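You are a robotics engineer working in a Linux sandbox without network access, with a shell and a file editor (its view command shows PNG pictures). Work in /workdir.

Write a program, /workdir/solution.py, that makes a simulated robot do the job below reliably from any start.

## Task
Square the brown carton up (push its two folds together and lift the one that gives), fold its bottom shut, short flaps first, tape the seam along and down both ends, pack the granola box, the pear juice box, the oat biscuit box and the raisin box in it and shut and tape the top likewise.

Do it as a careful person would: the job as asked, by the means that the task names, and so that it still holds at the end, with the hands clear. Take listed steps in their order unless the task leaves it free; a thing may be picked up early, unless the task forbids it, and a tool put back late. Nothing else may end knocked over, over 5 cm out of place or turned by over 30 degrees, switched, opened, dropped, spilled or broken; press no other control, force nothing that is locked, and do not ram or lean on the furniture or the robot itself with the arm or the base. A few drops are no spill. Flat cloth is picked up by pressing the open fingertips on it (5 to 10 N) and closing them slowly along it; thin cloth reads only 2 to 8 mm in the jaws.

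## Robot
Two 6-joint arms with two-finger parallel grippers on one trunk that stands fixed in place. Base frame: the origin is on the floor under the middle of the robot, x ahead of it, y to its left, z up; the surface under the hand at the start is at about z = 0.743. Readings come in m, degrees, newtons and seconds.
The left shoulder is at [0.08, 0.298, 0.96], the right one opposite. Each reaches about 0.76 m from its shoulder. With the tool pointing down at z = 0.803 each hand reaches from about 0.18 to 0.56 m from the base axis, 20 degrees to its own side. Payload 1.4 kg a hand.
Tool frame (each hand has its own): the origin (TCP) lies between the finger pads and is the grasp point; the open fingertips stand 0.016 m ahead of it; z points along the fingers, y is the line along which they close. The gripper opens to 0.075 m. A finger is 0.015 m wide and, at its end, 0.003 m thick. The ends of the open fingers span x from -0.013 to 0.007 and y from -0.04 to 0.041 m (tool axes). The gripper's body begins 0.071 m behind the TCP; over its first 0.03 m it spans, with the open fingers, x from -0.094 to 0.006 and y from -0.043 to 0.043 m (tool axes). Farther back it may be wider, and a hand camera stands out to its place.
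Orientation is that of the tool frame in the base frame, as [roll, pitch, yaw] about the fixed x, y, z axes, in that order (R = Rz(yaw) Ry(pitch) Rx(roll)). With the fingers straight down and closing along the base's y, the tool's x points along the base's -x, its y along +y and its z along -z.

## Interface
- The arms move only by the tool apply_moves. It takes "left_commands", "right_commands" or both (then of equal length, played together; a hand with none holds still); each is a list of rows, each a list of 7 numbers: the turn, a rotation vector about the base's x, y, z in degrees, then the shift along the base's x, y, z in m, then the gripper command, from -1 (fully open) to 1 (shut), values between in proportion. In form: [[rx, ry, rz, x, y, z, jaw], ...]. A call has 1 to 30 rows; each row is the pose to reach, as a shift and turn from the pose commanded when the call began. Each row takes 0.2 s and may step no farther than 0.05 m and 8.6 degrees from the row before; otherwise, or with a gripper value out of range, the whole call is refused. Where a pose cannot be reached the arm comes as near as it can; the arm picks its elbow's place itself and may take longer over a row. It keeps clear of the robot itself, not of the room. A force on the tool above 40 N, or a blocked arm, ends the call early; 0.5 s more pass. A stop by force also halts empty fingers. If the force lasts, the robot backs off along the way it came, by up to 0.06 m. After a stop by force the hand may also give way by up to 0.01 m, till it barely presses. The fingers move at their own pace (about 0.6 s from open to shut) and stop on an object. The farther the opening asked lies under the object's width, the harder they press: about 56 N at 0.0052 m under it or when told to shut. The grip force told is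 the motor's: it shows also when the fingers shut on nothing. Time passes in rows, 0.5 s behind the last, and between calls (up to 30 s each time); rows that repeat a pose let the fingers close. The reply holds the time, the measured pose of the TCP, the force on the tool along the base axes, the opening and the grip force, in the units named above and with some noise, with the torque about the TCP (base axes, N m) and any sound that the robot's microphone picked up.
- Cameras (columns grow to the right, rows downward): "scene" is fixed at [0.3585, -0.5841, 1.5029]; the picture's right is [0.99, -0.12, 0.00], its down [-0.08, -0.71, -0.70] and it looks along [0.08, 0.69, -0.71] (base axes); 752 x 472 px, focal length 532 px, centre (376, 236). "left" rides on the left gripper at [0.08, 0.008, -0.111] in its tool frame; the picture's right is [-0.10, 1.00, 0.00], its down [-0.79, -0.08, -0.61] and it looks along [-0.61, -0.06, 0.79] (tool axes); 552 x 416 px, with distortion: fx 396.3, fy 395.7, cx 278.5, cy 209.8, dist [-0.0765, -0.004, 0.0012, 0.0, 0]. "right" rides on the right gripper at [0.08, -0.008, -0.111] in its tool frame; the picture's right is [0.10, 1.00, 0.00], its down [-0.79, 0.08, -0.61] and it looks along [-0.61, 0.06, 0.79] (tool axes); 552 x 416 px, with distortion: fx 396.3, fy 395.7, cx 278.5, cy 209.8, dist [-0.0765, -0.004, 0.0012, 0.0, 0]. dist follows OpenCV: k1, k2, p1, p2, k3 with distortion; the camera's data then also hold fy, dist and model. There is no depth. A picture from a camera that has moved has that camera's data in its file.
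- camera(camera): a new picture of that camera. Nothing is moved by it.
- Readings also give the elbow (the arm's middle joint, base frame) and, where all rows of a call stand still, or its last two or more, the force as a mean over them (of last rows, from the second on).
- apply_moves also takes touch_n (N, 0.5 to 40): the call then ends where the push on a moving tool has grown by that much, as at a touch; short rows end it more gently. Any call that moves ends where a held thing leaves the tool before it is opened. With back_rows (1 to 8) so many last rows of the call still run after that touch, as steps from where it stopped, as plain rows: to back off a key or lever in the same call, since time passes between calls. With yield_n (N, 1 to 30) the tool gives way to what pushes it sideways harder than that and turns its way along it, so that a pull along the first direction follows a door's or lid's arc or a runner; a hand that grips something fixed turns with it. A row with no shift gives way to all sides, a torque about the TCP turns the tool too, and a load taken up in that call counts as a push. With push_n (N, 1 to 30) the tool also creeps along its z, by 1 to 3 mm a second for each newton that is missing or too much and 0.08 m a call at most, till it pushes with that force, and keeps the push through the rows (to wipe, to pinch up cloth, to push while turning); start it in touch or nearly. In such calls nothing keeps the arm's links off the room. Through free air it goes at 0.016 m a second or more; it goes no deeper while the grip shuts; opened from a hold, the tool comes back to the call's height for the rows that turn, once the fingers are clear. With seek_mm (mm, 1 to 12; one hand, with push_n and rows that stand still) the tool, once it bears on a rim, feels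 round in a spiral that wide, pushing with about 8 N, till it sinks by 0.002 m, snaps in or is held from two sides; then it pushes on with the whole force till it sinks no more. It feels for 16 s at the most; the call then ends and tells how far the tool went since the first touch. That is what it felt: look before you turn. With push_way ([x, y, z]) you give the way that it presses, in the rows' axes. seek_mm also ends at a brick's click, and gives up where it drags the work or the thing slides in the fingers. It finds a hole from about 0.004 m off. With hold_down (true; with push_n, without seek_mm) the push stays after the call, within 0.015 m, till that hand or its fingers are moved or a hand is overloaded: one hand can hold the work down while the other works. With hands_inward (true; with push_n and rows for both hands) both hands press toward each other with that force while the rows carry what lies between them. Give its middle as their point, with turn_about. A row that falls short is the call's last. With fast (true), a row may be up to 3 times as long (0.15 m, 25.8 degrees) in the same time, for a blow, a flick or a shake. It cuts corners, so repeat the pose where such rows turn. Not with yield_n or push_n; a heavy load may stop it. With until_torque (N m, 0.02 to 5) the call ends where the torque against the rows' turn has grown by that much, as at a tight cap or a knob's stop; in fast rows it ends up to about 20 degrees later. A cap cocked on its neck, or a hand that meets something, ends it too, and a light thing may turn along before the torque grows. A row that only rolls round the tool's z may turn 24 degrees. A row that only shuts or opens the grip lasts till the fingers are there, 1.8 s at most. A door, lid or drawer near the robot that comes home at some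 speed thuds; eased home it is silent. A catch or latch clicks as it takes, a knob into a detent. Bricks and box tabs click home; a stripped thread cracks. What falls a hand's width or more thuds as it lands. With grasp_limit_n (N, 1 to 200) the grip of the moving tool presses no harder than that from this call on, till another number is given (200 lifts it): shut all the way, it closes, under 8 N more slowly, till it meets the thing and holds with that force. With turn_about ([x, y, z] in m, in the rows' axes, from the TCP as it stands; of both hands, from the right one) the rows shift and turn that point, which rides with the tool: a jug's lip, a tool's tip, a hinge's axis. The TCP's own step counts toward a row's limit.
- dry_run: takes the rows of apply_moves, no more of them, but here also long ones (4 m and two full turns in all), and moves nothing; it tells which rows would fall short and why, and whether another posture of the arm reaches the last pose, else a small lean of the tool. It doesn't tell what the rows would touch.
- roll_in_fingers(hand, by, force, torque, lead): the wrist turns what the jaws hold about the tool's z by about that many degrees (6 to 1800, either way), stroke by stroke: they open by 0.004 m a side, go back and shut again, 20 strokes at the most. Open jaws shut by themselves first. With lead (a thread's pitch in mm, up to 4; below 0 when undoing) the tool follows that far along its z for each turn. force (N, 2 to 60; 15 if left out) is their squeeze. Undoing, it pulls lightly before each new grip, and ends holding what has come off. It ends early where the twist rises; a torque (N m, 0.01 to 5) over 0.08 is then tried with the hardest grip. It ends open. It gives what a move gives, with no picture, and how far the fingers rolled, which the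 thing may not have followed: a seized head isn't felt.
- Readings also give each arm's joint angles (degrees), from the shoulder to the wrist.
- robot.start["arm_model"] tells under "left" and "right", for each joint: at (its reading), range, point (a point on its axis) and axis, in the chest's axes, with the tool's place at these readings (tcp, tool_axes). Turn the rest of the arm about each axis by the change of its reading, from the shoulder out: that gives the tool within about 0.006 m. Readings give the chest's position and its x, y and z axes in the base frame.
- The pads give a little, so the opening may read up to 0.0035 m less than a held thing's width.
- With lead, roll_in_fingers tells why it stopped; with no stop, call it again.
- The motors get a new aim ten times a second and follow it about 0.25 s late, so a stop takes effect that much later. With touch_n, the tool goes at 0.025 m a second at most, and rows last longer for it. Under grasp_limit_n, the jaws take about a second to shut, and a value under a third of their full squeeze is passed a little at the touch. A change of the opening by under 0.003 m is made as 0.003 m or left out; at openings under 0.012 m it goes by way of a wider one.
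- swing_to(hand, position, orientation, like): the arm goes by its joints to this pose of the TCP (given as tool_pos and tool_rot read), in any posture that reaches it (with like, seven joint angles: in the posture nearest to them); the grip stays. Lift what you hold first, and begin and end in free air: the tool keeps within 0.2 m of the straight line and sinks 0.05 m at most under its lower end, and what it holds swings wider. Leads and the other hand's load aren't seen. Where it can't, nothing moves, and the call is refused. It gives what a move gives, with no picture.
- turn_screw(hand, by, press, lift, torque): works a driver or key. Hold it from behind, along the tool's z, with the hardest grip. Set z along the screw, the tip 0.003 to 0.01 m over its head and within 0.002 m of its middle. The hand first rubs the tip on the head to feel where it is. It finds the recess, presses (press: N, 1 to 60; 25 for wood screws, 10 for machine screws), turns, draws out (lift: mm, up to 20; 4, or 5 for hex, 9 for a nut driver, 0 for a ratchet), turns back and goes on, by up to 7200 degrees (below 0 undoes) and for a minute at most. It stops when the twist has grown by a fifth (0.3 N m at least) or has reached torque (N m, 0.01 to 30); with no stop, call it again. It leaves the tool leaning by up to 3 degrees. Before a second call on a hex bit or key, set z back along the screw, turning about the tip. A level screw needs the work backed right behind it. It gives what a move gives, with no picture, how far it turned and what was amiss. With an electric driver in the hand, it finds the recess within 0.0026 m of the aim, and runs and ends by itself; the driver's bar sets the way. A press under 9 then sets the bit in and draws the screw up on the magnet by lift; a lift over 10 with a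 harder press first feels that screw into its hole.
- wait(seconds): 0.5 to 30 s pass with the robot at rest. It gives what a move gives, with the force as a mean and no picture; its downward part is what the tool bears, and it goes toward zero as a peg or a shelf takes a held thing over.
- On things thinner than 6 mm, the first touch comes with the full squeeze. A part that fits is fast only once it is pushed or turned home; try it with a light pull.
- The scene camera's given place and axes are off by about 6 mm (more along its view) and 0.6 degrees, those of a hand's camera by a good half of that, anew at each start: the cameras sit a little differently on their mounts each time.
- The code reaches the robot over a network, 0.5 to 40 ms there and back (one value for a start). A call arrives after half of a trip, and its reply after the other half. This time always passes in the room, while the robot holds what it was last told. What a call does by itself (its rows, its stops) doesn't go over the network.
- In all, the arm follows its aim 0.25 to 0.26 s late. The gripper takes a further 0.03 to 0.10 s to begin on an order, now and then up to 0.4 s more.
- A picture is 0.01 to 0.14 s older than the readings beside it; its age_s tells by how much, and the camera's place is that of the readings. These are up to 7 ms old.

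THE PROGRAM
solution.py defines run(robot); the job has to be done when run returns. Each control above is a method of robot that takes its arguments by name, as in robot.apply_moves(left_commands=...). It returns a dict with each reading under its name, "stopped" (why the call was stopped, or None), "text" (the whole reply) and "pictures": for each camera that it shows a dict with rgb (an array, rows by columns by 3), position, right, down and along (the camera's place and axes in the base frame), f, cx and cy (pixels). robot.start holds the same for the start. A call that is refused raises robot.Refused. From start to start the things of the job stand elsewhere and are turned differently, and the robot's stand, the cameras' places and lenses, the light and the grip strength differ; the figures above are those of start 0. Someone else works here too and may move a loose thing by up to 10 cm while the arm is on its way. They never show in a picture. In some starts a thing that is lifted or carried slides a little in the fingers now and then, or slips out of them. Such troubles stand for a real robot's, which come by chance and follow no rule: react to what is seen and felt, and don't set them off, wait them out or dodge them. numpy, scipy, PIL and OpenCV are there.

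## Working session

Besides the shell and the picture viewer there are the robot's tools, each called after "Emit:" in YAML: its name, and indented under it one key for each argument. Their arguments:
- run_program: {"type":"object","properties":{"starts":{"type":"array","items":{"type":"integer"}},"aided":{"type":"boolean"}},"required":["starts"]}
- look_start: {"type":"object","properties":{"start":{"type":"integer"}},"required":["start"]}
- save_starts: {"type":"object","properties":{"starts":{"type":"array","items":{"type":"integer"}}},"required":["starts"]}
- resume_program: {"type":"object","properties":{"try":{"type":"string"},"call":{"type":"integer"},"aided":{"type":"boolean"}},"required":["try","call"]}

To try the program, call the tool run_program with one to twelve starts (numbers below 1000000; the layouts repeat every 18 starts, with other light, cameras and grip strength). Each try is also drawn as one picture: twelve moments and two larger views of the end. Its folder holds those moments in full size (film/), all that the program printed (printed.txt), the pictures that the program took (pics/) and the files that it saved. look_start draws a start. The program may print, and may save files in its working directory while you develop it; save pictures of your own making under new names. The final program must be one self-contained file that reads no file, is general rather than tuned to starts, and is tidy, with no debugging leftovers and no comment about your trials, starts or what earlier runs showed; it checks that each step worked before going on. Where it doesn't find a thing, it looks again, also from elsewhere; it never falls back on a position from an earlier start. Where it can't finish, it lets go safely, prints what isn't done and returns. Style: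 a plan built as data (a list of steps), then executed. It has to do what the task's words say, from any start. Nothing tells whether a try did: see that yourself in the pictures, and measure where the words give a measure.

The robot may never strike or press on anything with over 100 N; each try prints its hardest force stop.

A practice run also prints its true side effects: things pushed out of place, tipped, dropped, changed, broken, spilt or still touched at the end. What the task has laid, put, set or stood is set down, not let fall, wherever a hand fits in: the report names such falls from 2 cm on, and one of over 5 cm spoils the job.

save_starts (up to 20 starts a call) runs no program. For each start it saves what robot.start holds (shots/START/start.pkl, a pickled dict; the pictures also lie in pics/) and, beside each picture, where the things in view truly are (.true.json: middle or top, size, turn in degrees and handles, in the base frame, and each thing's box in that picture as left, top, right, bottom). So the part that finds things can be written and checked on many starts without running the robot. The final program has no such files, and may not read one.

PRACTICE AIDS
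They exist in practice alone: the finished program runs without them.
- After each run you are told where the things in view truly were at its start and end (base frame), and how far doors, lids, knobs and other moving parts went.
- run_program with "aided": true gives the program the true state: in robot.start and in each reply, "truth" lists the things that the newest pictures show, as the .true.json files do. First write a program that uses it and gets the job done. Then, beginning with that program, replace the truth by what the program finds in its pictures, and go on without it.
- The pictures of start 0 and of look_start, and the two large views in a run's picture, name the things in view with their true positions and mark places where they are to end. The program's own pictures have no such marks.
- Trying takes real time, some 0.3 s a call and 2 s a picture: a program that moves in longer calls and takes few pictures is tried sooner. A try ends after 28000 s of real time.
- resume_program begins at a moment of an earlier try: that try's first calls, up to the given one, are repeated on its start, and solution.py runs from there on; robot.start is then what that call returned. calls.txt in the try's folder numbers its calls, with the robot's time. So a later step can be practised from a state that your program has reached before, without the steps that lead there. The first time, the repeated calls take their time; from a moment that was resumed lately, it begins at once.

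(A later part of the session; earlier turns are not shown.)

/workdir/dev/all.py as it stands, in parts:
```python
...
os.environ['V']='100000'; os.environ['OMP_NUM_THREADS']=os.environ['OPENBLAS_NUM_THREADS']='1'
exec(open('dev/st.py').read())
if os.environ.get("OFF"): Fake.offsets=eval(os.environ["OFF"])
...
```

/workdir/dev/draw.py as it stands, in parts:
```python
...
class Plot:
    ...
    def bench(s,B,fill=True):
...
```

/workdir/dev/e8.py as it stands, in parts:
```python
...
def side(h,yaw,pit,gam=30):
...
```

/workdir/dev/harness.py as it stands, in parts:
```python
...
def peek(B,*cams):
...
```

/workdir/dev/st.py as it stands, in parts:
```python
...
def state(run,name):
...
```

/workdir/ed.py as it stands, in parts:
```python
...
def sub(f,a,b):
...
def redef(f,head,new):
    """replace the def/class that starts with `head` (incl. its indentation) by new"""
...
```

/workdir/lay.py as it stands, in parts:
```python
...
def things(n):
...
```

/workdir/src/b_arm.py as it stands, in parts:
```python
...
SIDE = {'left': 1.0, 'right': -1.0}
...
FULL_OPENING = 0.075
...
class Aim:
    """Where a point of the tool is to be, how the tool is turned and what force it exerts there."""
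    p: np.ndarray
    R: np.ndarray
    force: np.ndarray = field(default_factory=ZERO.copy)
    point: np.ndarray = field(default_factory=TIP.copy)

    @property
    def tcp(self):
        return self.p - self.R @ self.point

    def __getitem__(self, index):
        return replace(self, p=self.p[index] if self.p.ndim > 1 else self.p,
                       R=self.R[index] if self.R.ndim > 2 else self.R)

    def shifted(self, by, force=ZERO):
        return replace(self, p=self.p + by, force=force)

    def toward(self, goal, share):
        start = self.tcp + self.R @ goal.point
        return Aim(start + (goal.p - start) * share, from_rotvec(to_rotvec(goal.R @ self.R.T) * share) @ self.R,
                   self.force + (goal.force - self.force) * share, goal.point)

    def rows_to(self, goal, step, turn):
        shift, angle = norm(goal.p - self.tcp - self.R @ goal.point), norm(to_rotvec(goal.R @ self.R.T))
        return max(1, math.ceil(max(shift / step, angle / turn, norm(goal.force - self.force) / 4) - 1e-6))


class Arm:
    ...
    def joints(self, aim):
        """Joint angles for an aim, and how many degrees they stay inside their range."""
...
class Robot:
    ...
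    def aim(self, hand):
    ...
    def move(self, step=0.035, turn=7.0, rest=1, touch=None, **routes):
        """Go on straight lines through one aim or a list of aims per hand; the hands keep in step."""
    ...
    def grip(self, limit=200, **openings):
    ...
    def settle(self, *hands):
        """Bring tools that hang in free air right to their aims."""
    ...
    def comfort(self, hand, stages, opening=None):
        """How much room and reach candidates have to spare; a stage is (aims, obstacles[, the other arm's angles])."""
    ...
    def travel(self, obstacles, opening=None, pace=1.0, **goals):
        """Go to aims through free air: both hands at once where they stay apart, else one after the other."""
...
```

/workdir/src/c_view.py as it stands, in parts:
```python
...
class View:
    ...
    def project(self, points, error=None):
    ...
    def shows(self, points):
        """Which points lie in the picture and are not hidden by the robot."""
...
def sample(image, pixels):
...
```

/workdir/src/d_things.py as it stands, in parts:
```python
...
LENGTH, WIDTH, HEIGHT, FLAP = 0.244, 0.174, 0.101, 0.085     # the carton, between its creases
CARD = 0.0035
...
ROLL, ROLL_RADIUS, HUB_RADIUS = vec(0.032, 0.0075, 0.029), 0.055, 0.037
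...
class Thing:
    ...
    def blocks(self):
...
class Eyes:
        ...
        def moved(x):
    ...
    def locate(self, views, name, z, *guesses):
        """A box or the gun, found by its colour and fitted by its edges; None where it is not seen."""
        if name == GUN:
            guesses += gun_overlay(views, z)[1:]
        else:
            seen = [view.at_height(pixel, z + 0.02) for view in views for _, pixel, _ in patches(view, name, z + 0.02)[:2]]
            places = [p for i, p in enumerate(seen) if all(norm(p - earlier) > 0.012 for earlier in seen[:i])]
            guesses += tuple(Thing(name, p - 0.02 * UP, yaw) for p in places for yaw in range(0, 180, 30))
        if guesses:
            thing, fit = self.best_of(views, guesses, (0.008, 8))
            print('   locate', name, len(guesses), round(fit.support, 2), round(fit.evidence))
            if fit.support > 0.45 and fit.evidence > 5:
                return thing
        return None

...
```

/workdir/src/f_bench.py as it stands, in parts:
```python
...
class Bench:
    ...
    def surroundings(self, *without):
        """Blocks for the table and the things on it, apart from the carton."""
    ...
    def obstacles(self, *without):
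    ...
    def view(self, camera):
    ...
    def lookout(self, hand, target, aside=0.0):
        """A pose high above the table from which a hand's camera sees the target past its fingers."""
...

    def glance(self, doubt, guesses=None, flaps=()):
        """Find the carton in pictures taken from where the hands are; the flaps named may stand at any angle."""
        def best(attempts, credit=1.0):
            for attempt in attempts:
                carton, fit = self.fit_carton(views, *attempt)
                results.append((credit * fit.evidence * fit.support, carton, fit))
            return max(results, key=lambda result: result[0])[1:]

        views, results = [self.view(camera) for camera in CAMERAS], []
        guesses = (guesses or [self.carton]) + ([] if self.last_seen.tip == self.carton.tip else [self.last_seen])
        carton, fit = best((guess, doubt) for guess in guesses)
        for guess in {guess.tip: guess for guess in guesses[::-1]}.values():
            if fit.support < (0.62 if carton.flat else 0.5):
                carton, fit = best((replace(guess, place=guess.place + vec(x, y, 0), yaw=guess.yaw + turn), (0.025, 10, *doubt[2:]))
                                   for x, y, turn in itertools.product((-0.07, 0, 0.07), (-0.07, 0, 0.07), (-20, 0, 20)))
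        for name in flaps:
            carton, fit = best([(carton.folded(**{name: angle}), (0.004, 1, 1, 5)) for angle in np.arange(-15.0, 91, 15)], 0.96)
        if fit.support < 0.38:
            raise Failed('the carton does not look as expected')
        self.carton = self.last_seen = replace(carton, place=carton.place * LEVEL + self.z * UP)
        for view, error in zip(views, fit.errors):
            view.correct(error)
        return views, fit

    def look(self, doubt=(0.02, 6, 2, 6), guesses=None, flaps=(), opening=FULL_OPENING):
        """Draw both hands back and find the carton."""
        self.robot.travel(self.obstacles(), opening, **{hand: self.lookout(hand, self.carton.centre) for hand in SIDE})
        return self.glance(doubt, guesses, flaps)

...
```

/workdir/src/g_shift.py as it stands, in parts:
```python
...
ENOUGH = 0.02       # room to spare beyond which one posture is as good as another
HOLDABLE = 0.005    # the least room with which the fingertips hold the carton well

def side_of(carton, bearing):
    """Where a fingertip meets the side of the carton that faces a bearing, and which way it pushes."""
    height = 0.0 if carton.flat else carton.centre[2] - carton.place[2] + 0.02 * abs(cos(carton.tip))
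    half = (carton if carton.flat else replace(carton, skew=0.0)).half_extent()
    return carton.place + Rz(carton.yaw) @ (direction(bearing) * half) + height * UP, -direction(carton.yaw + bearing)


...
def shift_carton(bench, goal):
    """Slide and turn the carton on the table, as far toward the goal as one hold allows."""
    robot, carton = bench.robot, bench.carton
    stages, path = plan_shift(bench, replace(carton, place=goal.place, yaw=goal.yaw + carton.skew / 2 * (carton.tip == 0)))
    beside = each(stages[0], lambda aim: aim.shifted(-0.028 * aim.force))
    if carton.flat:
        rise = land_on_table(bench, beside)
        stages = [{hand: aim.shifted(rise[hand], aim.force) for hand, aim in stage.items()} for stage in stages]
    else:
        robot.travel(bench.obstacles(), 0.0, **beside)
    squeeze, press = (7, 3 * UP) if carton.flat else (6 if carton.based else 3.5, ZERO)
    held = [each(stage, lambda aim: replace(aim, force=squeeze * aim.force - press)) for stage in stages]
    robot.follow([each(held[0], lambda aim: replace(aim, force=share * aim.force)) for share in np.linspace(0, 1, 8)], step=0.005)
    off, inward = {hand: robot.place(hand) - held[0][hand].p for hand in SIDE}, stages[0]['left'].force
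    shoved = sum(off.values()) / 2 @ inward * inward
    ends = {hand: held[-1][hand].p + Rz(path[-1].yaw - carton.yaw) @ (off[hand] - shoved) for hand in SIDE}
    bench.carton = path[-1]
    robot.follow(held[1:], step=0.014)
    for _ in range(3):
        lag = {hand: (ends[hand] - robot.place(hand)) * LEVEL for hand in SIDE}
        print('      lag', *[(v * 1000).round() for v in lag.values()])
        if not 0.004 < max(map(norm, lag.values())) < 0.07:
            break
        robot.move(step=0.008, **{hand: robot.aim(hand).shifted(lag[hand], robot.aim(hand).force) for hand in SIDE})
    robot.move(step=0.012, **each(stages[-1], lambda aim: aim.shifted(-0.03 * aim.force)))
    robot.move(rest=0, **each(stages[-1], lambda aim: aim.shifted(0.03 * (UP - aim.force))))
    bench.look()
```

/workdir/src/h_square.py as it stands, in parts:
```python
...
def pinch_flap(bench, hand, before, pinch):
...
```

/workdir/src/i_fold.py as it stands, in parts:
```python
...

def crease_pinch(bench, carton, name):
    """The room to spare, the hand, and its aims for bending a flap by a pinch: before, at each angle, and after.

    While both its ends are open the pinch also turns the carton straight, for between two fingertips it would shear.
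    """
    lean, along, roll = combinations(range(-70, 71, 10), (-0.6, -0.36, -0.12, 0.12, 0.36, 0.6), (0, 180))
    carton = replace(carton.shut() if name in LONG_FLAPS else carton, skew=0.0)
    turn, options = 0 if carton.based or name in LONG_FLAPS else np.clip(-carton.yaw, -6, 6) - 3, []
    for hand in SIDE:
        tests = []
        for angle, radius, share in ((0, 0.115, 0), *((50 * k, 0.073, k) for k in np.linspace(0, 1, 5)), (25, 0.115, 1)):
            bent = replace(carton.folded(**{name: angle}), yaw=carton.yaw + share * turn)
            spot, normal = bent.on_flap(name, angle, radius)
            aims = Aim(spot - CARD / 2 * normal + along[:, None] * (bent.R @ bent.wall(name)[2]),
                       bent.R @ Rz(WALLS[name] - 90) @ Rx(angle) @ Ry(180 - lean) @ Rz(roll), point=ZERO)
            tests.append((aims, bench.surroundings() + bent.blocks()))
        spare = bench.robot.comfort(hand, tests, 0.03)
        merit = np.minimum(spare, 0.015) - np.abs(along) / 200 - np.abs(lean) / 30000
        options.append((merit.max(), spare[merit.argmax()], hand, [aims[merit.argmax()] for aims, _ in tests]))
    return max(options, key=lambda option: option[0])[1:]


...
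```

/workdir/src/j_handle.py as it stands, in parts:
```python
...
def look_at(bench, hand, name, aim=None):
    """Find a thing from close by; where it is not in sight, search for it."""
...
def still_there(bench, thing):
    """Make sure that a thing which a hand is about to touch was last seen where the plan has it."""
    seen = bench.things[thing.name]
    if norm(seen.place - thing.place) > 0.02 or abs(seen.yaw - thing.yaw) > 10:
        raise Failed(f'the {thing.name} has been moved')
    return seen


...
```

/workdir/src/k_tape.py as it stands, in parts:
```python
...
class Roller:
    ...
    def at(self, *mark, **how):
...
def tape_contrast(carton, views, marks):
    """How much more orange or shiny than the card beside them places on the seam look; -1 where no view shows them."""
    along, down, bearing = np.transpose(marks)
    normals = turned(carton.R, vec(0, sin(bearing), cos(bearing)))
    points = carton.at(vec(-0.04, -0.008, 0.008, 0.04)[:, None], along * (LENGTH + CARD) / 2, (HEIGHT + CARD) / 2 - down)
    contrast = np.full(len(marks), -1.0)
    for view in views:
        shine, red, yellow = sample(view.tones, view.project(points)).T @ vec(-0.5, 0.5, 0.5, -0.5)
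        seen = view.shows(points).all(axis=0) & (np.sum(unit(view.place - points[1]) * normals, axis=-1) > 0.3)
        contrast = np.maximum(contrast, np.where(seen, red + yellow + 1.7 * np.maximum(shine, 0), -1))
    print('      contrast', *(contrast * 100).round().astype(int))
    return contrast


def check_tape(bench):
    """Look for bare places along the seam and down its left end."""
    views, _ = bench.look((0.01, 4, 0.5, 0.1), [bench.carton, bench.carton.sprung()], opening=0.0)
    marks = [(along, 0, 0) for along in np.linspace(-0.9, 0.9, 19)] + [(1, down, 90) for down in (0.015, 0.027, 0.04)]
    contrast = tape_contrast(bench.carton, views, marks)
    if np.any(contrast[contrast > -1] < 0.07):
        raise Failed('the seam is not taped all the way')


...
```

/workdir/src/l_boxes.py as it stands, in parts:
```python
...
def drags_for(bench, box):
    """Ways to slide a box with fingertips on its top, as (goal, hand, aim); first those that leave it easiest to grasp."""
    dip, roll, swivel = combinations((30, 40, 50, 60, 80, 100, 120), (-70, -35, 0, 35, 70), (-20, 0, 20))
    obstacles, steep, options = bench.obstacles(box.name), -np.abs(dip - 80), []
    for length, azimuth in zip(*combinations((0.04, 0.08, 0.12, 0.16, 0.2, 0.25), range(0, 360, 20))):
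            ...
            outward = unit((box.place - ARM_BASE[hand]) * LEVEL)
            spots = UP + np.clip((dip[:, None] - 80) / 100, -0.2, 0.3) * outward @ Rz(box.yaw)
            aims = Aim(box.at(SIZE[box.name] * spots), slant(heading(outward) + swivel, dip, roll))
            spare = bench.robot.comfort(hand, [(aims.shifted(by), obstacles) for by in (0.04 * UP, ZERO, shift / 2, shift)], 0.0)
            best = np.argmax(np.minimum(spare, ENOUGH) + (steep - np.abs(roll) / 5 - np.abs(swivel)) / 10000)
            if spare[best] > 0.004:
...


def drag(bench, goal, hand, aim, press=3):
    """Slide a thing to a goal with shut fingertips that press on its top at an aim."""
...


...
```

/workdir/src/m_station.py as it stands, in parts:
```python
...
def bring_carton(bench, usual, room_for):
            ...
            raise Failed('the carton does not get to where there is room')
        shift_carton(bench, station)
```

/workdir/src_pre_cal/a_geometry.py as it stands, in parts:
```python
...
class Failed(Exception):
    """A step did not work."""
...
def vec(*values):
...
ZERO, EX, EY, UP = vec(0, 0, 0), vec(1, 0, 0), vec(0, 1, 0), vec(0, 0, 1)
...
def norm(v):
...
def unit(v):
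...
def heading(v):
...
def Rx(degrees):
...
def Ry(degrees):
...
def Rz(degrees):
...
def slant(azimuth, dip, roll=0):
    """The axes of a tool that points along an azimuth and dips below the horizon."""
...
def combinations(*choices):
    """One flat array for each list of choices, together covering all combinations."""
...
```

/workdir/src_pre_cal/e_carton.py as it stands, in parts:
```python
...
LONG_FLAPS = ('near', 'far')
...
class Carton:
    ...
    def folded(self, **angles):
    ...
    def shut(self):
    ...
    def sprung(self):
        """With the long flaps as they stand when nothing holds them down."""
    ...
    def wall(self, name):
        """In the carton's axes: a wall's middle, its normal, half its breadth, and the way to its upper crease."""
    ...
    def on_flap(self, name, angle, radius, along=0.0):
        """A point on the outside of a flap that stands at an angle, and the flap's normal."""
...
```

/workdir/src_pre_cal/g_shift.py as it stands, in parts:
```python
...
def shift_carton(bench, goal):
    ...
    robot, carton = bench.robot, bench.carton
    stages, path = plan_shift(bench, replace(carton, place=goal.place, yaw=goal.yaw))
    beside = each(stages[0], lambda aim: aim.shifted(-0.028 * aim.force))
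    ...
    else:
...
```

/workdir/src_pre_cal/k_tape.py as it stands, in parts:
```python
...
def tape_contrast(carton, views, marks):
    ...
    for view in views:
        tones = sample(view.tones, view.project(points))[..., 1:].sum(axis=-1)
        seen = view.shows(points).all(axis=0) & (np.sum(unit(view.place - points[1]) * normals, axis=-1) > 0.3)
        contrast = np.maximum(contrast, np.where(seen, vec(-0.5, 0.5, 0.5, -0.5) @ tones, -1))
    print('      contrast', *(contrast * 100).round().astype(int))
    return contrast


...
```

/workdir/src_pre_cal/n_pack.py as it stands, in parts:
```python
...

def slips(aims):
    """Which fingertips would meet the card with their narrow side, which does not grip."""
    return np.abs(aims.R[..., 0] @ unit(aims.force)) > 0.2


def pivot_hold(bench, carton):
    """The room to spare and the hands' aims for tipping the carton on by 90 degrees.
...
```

```bash
cd /workdir
python3 - <<'EOF'
exec(open('ed.py').read())
redef('l','def drag(','''def drag(bench, goal, hand, aim, press=5):
    """Slide a thing to a goal with shut fingertips that press on its top at an aim.

    The strokes are short and begin behind that place, so that fingertips which slip neither tip it over nor drop off it.
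    """
    robot, name, origin = bench.robot, goal.name, bench.things[goal.name]
    look_at(bench, hand, name)
    thing = still_there(bench, origin)
    robot.travel(bench.obstacles(), 0.0, **{hand: aim.shifted(thing.place - origin.place + 0.04 * UP)})
    robot.settle(hand)
    for _ in range(2 + int(norm(goal.place - origin.place) / 0.02)):
        stroke = (goal.place - thing.place) * min(1, 0.03 / norm(goal.place - thing.place))
        start = aim.shifted(thing.place - origin.place - 0.4 * stroke)
        robot.move(step=0.015, rest=0, **{hand: start.shifted(0.018 * UP)})
        robot.move(step=0.004, rest=0, **{hand: [start.shifted(0.004 * UP), start.shifted(-0.002 * UP, -press * UP)]})
        robot.move(step=0.008, **{hand: start.shifted(stroke - 0.002 * UP, press * (unit(stroke) / 3 - UP))})
        robot.move(step=0.015, **{hand: start.shifted(stroke + 0.035 * UP)})
        bench.things[name] = replace(thing, place=thing.place + stroke)
        bench.spot(name, [bench.view(hand), bench.view('scene')])
        astray, thing = norm(bench.things[name].place - thing.place - stroke / 2) > 0.03, bench.things[name]
        if astray or norm(goal.place - thing.place) < 0.009:
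            break
    look_at(bench, hand, name)
''')
sub('l','(30, 40, 50, 60, 80, 100, 120), (-70, -35, 0, 35, 70), (-20, 0, 20))','(30, 35, 40, 50, 60, 80, 100, 120), (-90, -70, 0, 70, 90), (-20, 0, 20))')
sub('l','(dip[:, None] - 80) / 100, -0.2, 0.3)','(dip[:, None] - 80) / 200, -0.1, 0.2)')
sub('l','slant(heading(outward) + swivel, dip, roll))','slant(heading(outward) + swivel, dip, roll), -UP)')
sub('l','''            spare = bench.robot.comfort(hand, [(aims.shifted(by), obstacles) for by in (0.04 * UP, ZERO, shift / 2, shift)], 0.0)
            best = np.argmax(np.minimum(spare, ENOUGH) + (steep - np.abs(roll) / 5 - np.abs(swivel)) / 10000)''',
'''            stages = [(aims.shifted(by), obstacles) for by in (0.04 * UP, -0.012 * unit(shift), shift / 2, shift)]
            spare = bench.robot.comfort(hand, stages, 0.0) - slips(aims)
            best = np.argmax(np.minimum(spare, ENOUGH) + (steep - np.abs(swivel)) / 10000)''')
sub('n','''def slips(aims):
    """Which fingertips would meet the card with their narrow side, which does not grip."""
    return np.abs(aims.R[..., 0] @ unit(aims.force)) > 0.2


''','')
sub('g','''def side_of(''','''def slips(aims):
    """Which fingertips would meet the card with their narrow side, which does not grip."""
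    return np.abs(aims.R[..., 0] @ unit(aims.force)) > 0.2


def side_of(''')
sub('d','fit.support > 0.45 and','fit.support > 0.57 and')
sub('j','norm(seen.place - thing.place) > 0.02 or','norm(seen.place - thing.place) > 0.024 or')
# carry by a flap
redef('i','def crease_pinch(','''def flap_pinch(bench, name, path, left_as):
    """The room to spare, the hand, and its aims for pinching a flap: before, along a path of the carton, and after."""
    lean, along, roll = combinations(range(-70, 71, 10), (-0.6, -0.36, -0.12, 0.12, 0.36, 0.6), (0, 180))
    options, tests = [], []
    for carton, radius in ((path[0], 0.115), *((carton, 0.073) for carton in path), (left_as, 0.115)):
        spot, normal = carton.on_flap(name, carton.flaps[name], radius)
        _, out, half, _ = carton.wall(name)
        aims = Aim(spot - CARD / 2 * normal + along[:, None] * (carton.R @ half),
                   carton.R @ Rz(heading(out) - 90) @ Rx(carton.flaps[name]) @ Ry(180 - lean) @ Rz(roll), point=ZERO)
        tests.append((aims, bench.surroundings() + carton.blocks()))
    for hand in SIDE:
        spare = bench.robot.comfort(hand, tests, 0.03)
        merit = np.minimum(spare, 0.015) - np.abs(along) / 200 - np.abs(lean) / 30000
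        options.append((merit.max(), spare[merit.argmax()], hand, [aims[merit.argmax()] for aims, _ in tests]))
    return max(options, key=lambda option: option[0])[1:]


def crease_pinch(bench, carton, name):
    carton = replace(carton.shut() if name in LONG_FLAPS else carton, skew=0.0)
    return flap_pinch(bench, name, [carton.folded(**{name: angle}) for angle in np.linspace(0, 50, 5)], carton.folded(**{name: 25}))


def carry_by_flap(bench, goal):
    """Move the standing carton by a long flap, as it shears between two fingertips while both its ends are open."""
    robot, start = bench.robot, bench.carton
    for share, name in itertools.product((1, 0.5, 0.25), LONG_FLAPS):
        end = start.toward(goal, share, share)
        raised = [start.toward(end, k, k).moved(0.008 * UP) for k in (0, 0.5, 1)]
        spare, hand, (before, pinch, *way, after) = flap_pinch(bench, name, [start, *raised, end], end)
        if spare > HOLDABLE:
            pinch_flap(bench, hand, before, pinch)
            bench.carton = end
            robot.move(step=0.012, turn=4, rest=2, **{hand: way})
            peek(bench, 'scene', hand)
            robot.grip(**{hand: 0.04})
            robot.move(**{hand: after})
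            bench.look()
            return
    raise Failed('there is no way to carry the carton')
''')
sub('m','''        shift_carton(bench, station)''','''        (carry_by_flap if bench.carton.shears else shift_carton)(bench, station)''')
sub('e','''    @property
    def R(self):''','''    @property
    def shears(self):
        return not (self.tip or self.based or min(self.flaps[name] for name in SIDE) > 70)

    @property
    def R(self):''')
sub('g',"yaw=goal.yaw + carton.skew / 2 * (carton.tip == 0)))","yaw=goal.yaw))")
sub('g',"(6 if carton.based else 3.5, ZERO)","(3.5 + 2.5 * carton.based + len(bench.packed), ZERO)")
# tape check
sub('k','''        shine, red, yellow = sample(view.tones, view.project(points)).T @ vec(-0.5, 0.5, 0.5, -0.5)
        seen = view.shows(points).all(axis=0) & (np.sum(unit(view.place - points[1]) * normals, axis=-1) > 0.3)
''','''        tones = sample(view.tones, view.project(points))
        shine, red, yellow = tones.T @ vec(-0.5, 0.5, 0.5, -0.5)
        behind_fingers = tones[..., 0] < np.median(tones[..., 0], axis=0) - 0.4
        seen = (view.shows(points) & ~behind_fingers).all(axis=0) & (np.sum(unit(view.place - points[1]) * normals, axis=-1) > 0.3)
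''')
EOF
cat dev/tc.py; grep -n "^def sample" -A8 src/c_view.py
```

```text
exec(open('dev/spots.py').read())
import re,sys
# for each check_tape in runs: per view brightness & chroma contrast along the seam
for d in sorted(glob.glob('runs/08[6-9]*')+glob.glob('runs/09*')):
    try: L=open(d+'/out.txt').read().split('\n')
    except: continue
    k=0
    for i,l in enumerate(L):
        if ('contrast' in l or ' sight ' in l) and (m:=re.search(r'see#(\d+) t=\S+ \[\s*(\S+)\s+(\S+)\s*\] yaw (\S+)',L[i-1])):
            k+=1
            if k>4: break
            n=int(m[1])
            try: vs=[raw_view(d,j) for j in (n-2,n-1,n)]
            except Exception as e: print(d,e); break
            for v in vs: v.tones-=v.meta['white']; v.correct(v.meta['error'])
            c=thaw(vs[0].meta['carton']); c=replace(c,place=vec(float(m[2]),float(m[3]),c.place[2]),yaw=float(m[4])).shut()
            c,fit=c.fitted(vs,(0.004,1.5,.5,.1),np.diag([1,1,1,.004,.004,.004]*3))
            print(d[5:],n,l.split()[0])
            along=np.linspace(-.9,.9,13)
            P=c.at(vec(-0.04,-0.008,0.008,0.04)[:,None],along*(LENGTH+CARD)/2,(HEIGHT+CARD)/2)
            for v,e in zip(vs,fit.errors):
                v.correct(e); t=sample(v.tones,v.project(P)); s=v.shows(P).all(axis=0); D=np.einsum('i,ijk->jk',vec(-.5,.5,.5,-.5),t)
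                if s.any(): print('    ',v.camera[0],' '.join('%3d/%3d'%(100*x[0],100*(x[1]+x[2])) if ok else '   .   ' for x,ok in zip(D,s)))
83:def sample(image, pixels):
84-    return cv2.remap(image, np.float32(pixels), None, cv2.INTER_LINEAR, borderMode=cv2.BORDER_REPLICATE)
85-
86-
87-def panel(corner, side, other_side):
88-    return np.array([corner, corner + side, corner + side + other_side, corner + other_side])
89-
90-
91-def behind(panels, eye, points, margin=0.004):
```

```bash
cd /workdir && python3 - <<'EOF'
exec(open('ed.py').read())
sub('k','''        behind_fingers = tones[..., 0] < np.median(tones[..., 0], axis=0) - 0.4
        seen = (view.shows(points) & ~behind_fingers).all(axis=0) & (np.sum(unit(view.place - points[1]) * normals, axis=-1) > 0.3)
''','''        on_card = view.shows(points).all(axis=0) & (np.ptp(tones[..., 0], axis=0) < 0.8)
        seen = on_card & (np.sum(unit(view.place - points[1]) * normals, axis=-1) > 0.3)
''')
sub('k','''    views, _ = bench.look((0.01, 4, 0.5, 0.1), [bench.carton, bench.carton.sprung()], opening=0.0)
''','''    centre = bench.carton.centre
    bench.robot.travel(bench.obstacles(), 0.0, left=bench.lookout('left', centre), right=bench.lookout('right', centre + 0.1 * UP))
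    views, _ = bench.glance((0.01, 4, 0.5, 0.1), [bench.carton, bench.carton.sprung()])
''')
sub('f','guesses=None, flaps=(), opening=FULL_OPENING):','guesses=None, flaps=()):')
sub('f','self.robot.travel(self.obstacles(), opening, **{hand: self.lookout(','self.robot.travel(self.obstacles(), FULL_OPENING, **{hand: self.lookout(')
EOF
NOFAKE=1 python3 mk.py p 4; cat > /tmp/t.py <<'EOF'
exec(open('dev/st.py').read())
B,T=state('093_start19','tape')
for based in (False,True):
  for x,y,yaw in ((.4,-.158,47),(.43,-.15,46),(.45,-.03,56),(.43,-.22,36)):
    c=replace(B.carton,place=vec(x,y,B.z),yaw=yaw,based=based); o=[]
    for up in (0,.1,.15):
        a=B.lookout('right',c.centre+up*UP); P=c.at(0,vec(-.11,0,.11),HEIGHT/2)
        l=((P-a.p)@a.R-vec(.08,-.008,-.111))@np.array([[.1,1,0],[-.79,.08,-.61],[-.61,.06,.79]]).T
        o.append('%s el %.0f'%((vec(278,210)+396*l[:,:2]/l[:,2:]).round().astype(int).tolist(),B.robot.arms['right'].joints(a)[0][2]))
    print(based,x,y,*o)
EOF
python3 /tmp/t.py; grep -h "held thing left\|thud" runs/08[6-9]*/out.txt runs/09[0-3]*/out.txt | cut -c1-140; grep -c "mark" runs/08[6-9]*/out.txt runs/09[0-3]*/out.txt | wc -l;  grep -l "held thing left" runs/0[789]*/out.txt
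```

```text
False 0.4 -0.158 [[166, 208], [272, 181], [398, 148]] el 91 [[169, 122], [275, 92], [404, 56]] el 82 [[170, 92], [276, 61], [408, 23]] el 79
False 0.43 -0.15 [[172, 198], [271, 174], [389, 145]] el 88 [[174, 141], [273, 116], [392, 86]] el 82 [[175, 84], [276, 56], [398, 23]] el 76
False 0.45 -0.03 [[184, 207], [271, 191], [371, 173]] el 86 [[186, 125], [274, 108], [375, 89]] el 77 [[186, 97], [275, 79], [378, 59]] el 74
False 0.43 -0.22 [[165, 213], [270, 187], [393, 156]] el 91 [[168, 127], [272, 99], [399, 65]] el 82 [[169, 68], [275, 37], [405, 0]] el 76
True 0.4 -0.158 [[177, 204], [271, 177], [378, 145]] el 97 [[179, 149], [273, 120], [382, 87]] el 91 [[180, 92], [275, 61], [387, 25]] el 85
True 0.43 -0.15 [[181, 195], [270, 170], [372, 142]] el 94 [[183, 140], [272, 114], [376, 84]] el 88 [[184, 112], [273, 86], [378, 54]] el 85
True 0.45 -0.03 [[190, 207], [270, 189], [360, 170]] el 92 [[192, 126], [273, 108], [364, 87]] el 83 [[193, 99], [274, 80], [366, 59]] el 80
True 0.43 -0.22 [[176, 209], [269, 183], [374, 153]] el 97 [[178, 154], [270, 126], [377, 95]] el 91 [[179, 97], [272, 68], [383, 34]] el 85
   !! 997.0 apply_moves ['stopped in row 4 (right hand): the held thing left the tool; the commanded pose is now the measured one']
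fold the short top flaps: the arms stopped short: stopped in row 4 (right hand): the held thing left the tool; the commanded pose is now the
   !! 999.7 apply_moves ['stopped in row 2 (right hand): the held thing left the tool; the commanded pose is now the measured one']
recover: the arms stopped short: stopped in row 2 (right hand): the held thing left the tool; the commanded pose is now the measured one
   !! 1003.8 apply_moves ['stopped in row 8 (left hand): the held thing left the tool; the commanded pose is now the measured one']
recover: the arms stopped short: stopped in row 8 (left hand): the held thing left the tool; the commanded pose is now the measured one
   !! 1010.6 apply_moves ['stopped in row 10 (right hand): the held thing left the tool; the commanded pose is now the measured one']
recover: the arms stopped short: stopped in row 10 (right hand): the held thing left the tool; the commanded pose is now the measured one
   !! 876.0 apply_moves ['stopped in row 3 (left hand): the held thing left the tool; the commanded pose is now the measured one']
fold the short top flaps: the arms stopped short: stopped in row 3 (left hand): the held thing left the tool; the commanded pose is now the 
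   !! 884.4 apply_moves ['stopped in row 15 (right hand): the held thing left the tool; the commanded pose is now the measured one']
recover: the arms stopped short: stopped in row 15 (right hand): the held thing left the tool; the commanded pose is now the measured one
   !! 67.1 apply_moves ['stopped in row 5 (left hand): the held thing left the tool; the commanded pose is now the measured one']
square the carton up: the arms stopped short: stopped in row 5 (left hand): the held thing left the tool; the commanded pose is now the meas
   !! 262.8 apply_moves ['stopped in row 4 (right hand): the held thing left the tool; the commanded pose is now the measured one']
   !! 264.2 swing_to ['stopped (left hand): the held thing left the tool; the commanded pose is now the measured one']
   !! 411.7 apply_moves ['stopped in row 6 (right hand): the held thing left the tool; the commanded pose is now the measured one']
tape the bottom: the arms stopped short: stopped in row 6 (right hand): the held thing left the tool; the commanded pose is now the measured
   !! 599.2 apply_moves ['stopped in row 5 (left hand): the held thing left the tool; the commanded pose is now the measured one']
pack a box: the arms stopped short: stopped in row 5 (left hand): the held thing left the tool; the commanded pose is now the measured one
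   !! 501.5 apply_moves ['heard: thud', 'stopped in row 9 (right hand): the held thing left the tool; the commanded pose is now the measured
tape the bottom: the arms have stopped: stopped in row 9 (right hand): the held thing left the tool; the commanded pose is now the measured 
   !! 605.4 apply_moves ['heard: thud', 'stopped in row 28 (right hand): the held thing left the tool; the commanded pose is now the measure
tape the bottom: the arms have stopped: stopped in row 28 (right hand): the held thing left the tool; the commanded pose is now the measured
   !! 1216.8 apply_moves ['stopped in row 6 (right hand): the held thing left the tool; the commanded pose is now the measured one']
put the tape gun back: the arms have stopped: stopped in row 6 (right hand): the held thing left the tool; the commanded pose is now the mea
   !! 853.4 apply_moves ['stopped in row 5 (left hand): the held thing left the tool; the commanded pose is now the measured one']
pack a box: the arms have stopped: stopped in row 5 (left hand): the held thing left the tool; the commanded pose is now the measured one
48
runs/079_start17/out.txt
runs/086_start12/out.txt
runs/086_start8/out.txt
runs/089_start3/out.txt
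runs/090_start4/out.txt
runs/090_start6/out.txt
runs/092_start16/out.txt
runs/093_start19/out.txt
runs/093_start29/out.txt
runs/093_start4/out.txt
```

```bash
cd /workdir && grep -B7 "thud" runs/092_start16/out.txt | cut -c1-170; grep -B8 "held thing left" runs/079_start17/out.txt | cut -c1-170 | tail -10; grep -h "sight" runs/09[23]*/out.txt | awk '{printf "%s %s %s; ", $2,$3*1000,$4*1000}'; python3 pv.py 093_19 3 0.7 153 154 156 188-189 191 
```

```text
   roll (1, 0.02, 90, -52, 5.5) miss [ -9 -15   3] felt [ 0  0 -3] trim [-2  1  0] moved [-3 -2  0] 1 gun [-8 13 -3]   rip rip
   roll (1, 0.04, 90, -52, 5.5) miss [ 1 -7  5] felt [ 0 -9 -3] trim [ 4  0 -2] moved [-1 -2  0] 1 gun [-8 13 -2]   rip
   roll (1, 0.059, 90, -52, 5.5) miss [ 4 -3  2] felt [  0 -13  -3] trim [ 3  0 -5] moved [-2 -3  0] 1 gun [-8 13 -2]  
   roll (1, 0.035, 90, -52, 5.5) miss [ 0 -3 -8] felt [  0 -15  -3] trim [ 1  0 -6] moved [-2 -3  0] 1 gun [-9 13 -3]  
   roll (1, 0.008, 90, -52, 5.5) miss [-1 -2 -6] felt [  0 -16  -3] trim [ 0  0 -2] moved [-2 -3  0] 1 gun [-10  14  -3]   rip
  > put_down (0.40 -0.52 20)
   !! 498.5 apply_moves ['heard: snap']
   !! 501.5 apply_moves ['heard: thud', 'stopped in row 9 (right hand): the held thing left the tool; the commanded pose is now the measured one']
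   roll (1.04, 0.008, 90, -52, 0) miss [3 3 1] felt [0 3 7] trim [-2  0  0] moved [ 1 -1  1] -0 gun [-5 -7 -8]   rip
   roll (1.02, 0.018, 90, -52, 0) miss [6 4 9] felt [0 3 7] trim [-4  0 -1] moved [ 1 -1  1] -0 gun [-5 -4 -8]  
   roll (1, 0.018, 90, -52, 5.5) miss [4 3 9] felt [0 3 7] trim [-8  0 -6] moved [ 1 -1  1] -0 gun [-3 -3 -6]  
   roll (1, 0.04, 90, -52, 5.5) miss [ 7  1 28] felt [0 5 7] trim [-10   0 -12] moved [ 1 -1  1] -0 gun [-4 -2 -5]  
   roll (1, 0.04, 90, -52) miss [15  3 31] felt [0 5 7] trim [0 0 0] moved [ 1 -1  1] -0 gun [-6 -4 -8]  
tape the top: the roller has left its line
  > put_down (0.39 -0.52 23)
   !! 1522.8 apply_moves ['heard: snap']
   !! 1524.1 apply_moves ['stopped in row 1 (right hand): the held thing left the tool; the commanded pose is now the measured one']
recover: the arms stopped short: stopped in row 1 (right hand): the held thing left the tool; the commanded pose is now the measured one
0.78 -4 0; 0.76 4 -2; 0.79 12 -2; 0.60 68 6; 0.81 -4 -2; 0.83 -8 -6; 0.83 6 -16; 0.86 -6 2; 0.82 -2 -4; 0.79 -4 4; 0.74 2 4; 0.84 -6 2; 0.85 -6 -2; 0.79 -6 -4; 0.85 10 -4; 0.83 -12 0; 0.84 -10 -2; 0.76 -12 -10; 0.81 -2 -4; 0.83 -6 -6; 
```

View /workdir/v/a.png

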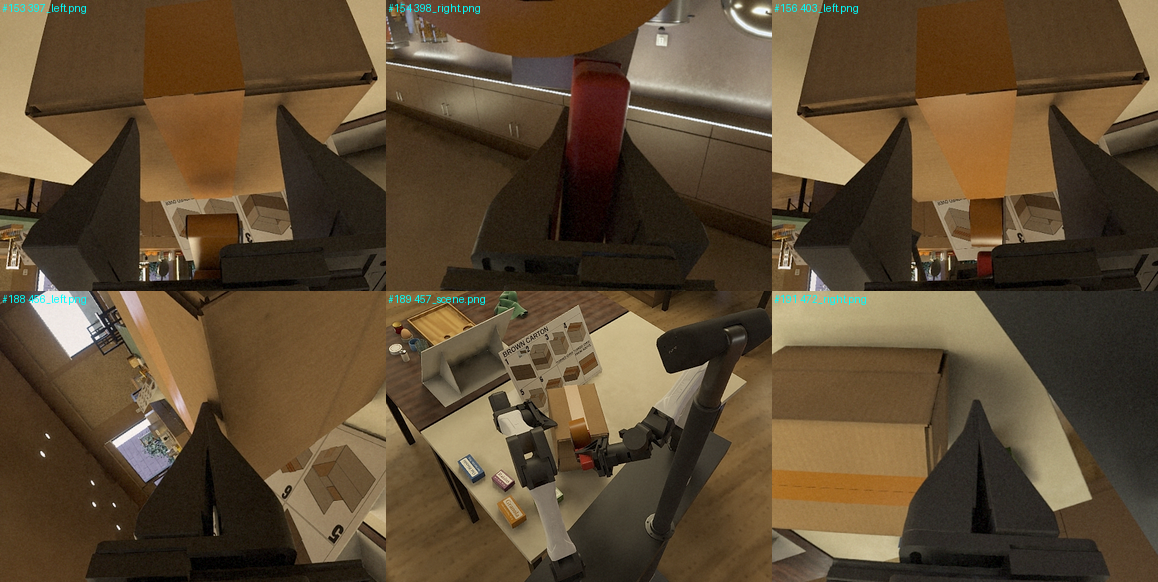

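```bash
cd /workdir && sed -i "s/bench.lookout('right', centre + 0.1 \* UP)/bench.lookout('right', centre + 0.12 * UP)/" src/k_tape.py && NOFAKE=1 python3 mk.py p 4 && python3 dev/sv.py 093_29 093_23 093_21 2>&1 | tail -5 | cut -c1-250; awk '/mark longs /,/sight/' runs/093_start29/out.txt | cut -c1-170 | head -30;  awk '/mark tape2/,0' runs/093_start29/out.txt | cut -c1-150;  (python3 dev/all.py > /tmp/all.txt 2>&1 &)
```

```text
093_start29 gran 5,-1,1 | pear 2,-1,-0 | oat  4,-1,-0 | rais 3,-0,0 | tape ? | leaf ? | flat [-0. -3.  0.] 0 table [0.7 1.2] 9
093_start23 gran -2,3,1 | pear -1,2,1 | oat  -3,3,-0 | rais -2,2,1 | tape 1,2,3 | leaf ? | flat [-3.  1. -4.] 0 table [0.7 1.2] -11
093_start21 gran 6,-1,-1 | pear 8,0,-1 | oat  5,-4,-1 | rais 6,-3,-4 | tape 5,-3,1 | leaf ? | flat [ 1. -3. -5.] -0 table [0.7 1.2] -10
== mark longs 309.5 cpu 24
  > choose_station (0.42 -0.15 50) -> (0.42 -0.15 50) spare 0.018 
  > drag tape gun (0.68 -0.56 37) -> (0.63 -0.51 37) right z [ 0.6  -0.22 -0.77] nx -0.06
   locate tape gun 2 0.77 47
   spot True tape 4,1,0 | z 1
   locate tape gun 2 0.76 54
   spot True tape 3,2,-1 | z 1
  > drag tape gun (0.64 -0.53 41) -> (0.59 -0.48 41) right z [ 0.61 -0.2  -0.77] nx -0.06
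   locate tape gun 2 0.76 52
   spot True tape 4,1,0 | z 1
   locate tape gun 2 0.82 62
   spot True tape 5,3,1 | z 1
  > drag tape gun (0.61 -0.49 45) -> (0.54 -0.49 45) right z [ 0.62 -0.18 -0.77] nx -0.06
   locate tape gun 2 0.77 48
   spot True tape 3,1,-0 | z 1
   locate tape gun 2 0.76 47
   spot True tape 5,2,1 | z 1
tape the bottom: there is no place for the tape gun
== mark fail1 371.2 cpu 30
   see#111 t=382 [ 0.422 -0.15 ] yaw 50 skew -1 n52 f51 l89 r88 sup 0.59/158 | err [3. 2. 1.] -0 wall 89.6 bb=50 bt=2 fb=52 ft=2 lb=88 rb=88
== mark rec1 381.8 cpu 31
  > choose_station (0.42 -0.15 50) -> (0.42 -0.15 50) spare 0.018 
  > drag tape gun (0.56 -0.50 52) -> (0.49 -0.50 52) right z [ 0.61 -0.2  -0.77] nx -0.06
   locate tape gun 2 0.8 53
   spot True tape 4,2,0 | z 1
   locate tape gun 2 0.78 44
   spot True tape 0,1,1 | z 1
  > pick_up tape gun (0.51 -0.50 55) off -0.065 dip 80
   locate tape gun 2 0.85 37
   spot True tape -2,2,-0 | z 1
== mark tape2 1196.9 cpu 77
  > pick_up tape gun (0.40 -0.51 80) off -0.065 dip 80
   locate tape gun 2 0.79 51
   spot True tape -1,3,0 | z -6
   locate tape gun 2 0.77 30
   spot True tape -1,3,0 | z -6
   !! 1216.8 apply_moves ['stopped in row 6 (right hand): the held thing left the tool; the commanded pose is now the measured one']
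put the tape gun back: the arms have stopped: stopped in row 6 (right hand): the held thing left the tool; the commanded pose is now the measured one
== mark fail2 1218.3 cpu 79
   locate tape gun 2 0.82 147
   spot True tape -2,2,-0 | z -6
   see#390 t=1254 [ 0.431 -0.151] yaw 46 skew 1 n102 f77 l91 r89 sup 0.61/105 | err [ 1. -2.  1.] -0 wall 89.7 bt=90 ft=90 lt=90 rt=90
== mark rec2 1254.0 cpu 81
  > pick_up tape gun (0.40 -0.53 80) off -0.065 dip 80
   locate tape gun 2 0.78 46
   spot True tape -1,1,-0 | z -6
   locate tape gun 2 0.79 34
   spot True tape -3,1,0 | z -6
  > put_down (0.62 -0.51 27)
== mark home 1283.9 cpu 84
== mark clear 1287.6 cpu 84
== mark end 1287.6 cpu 84
```

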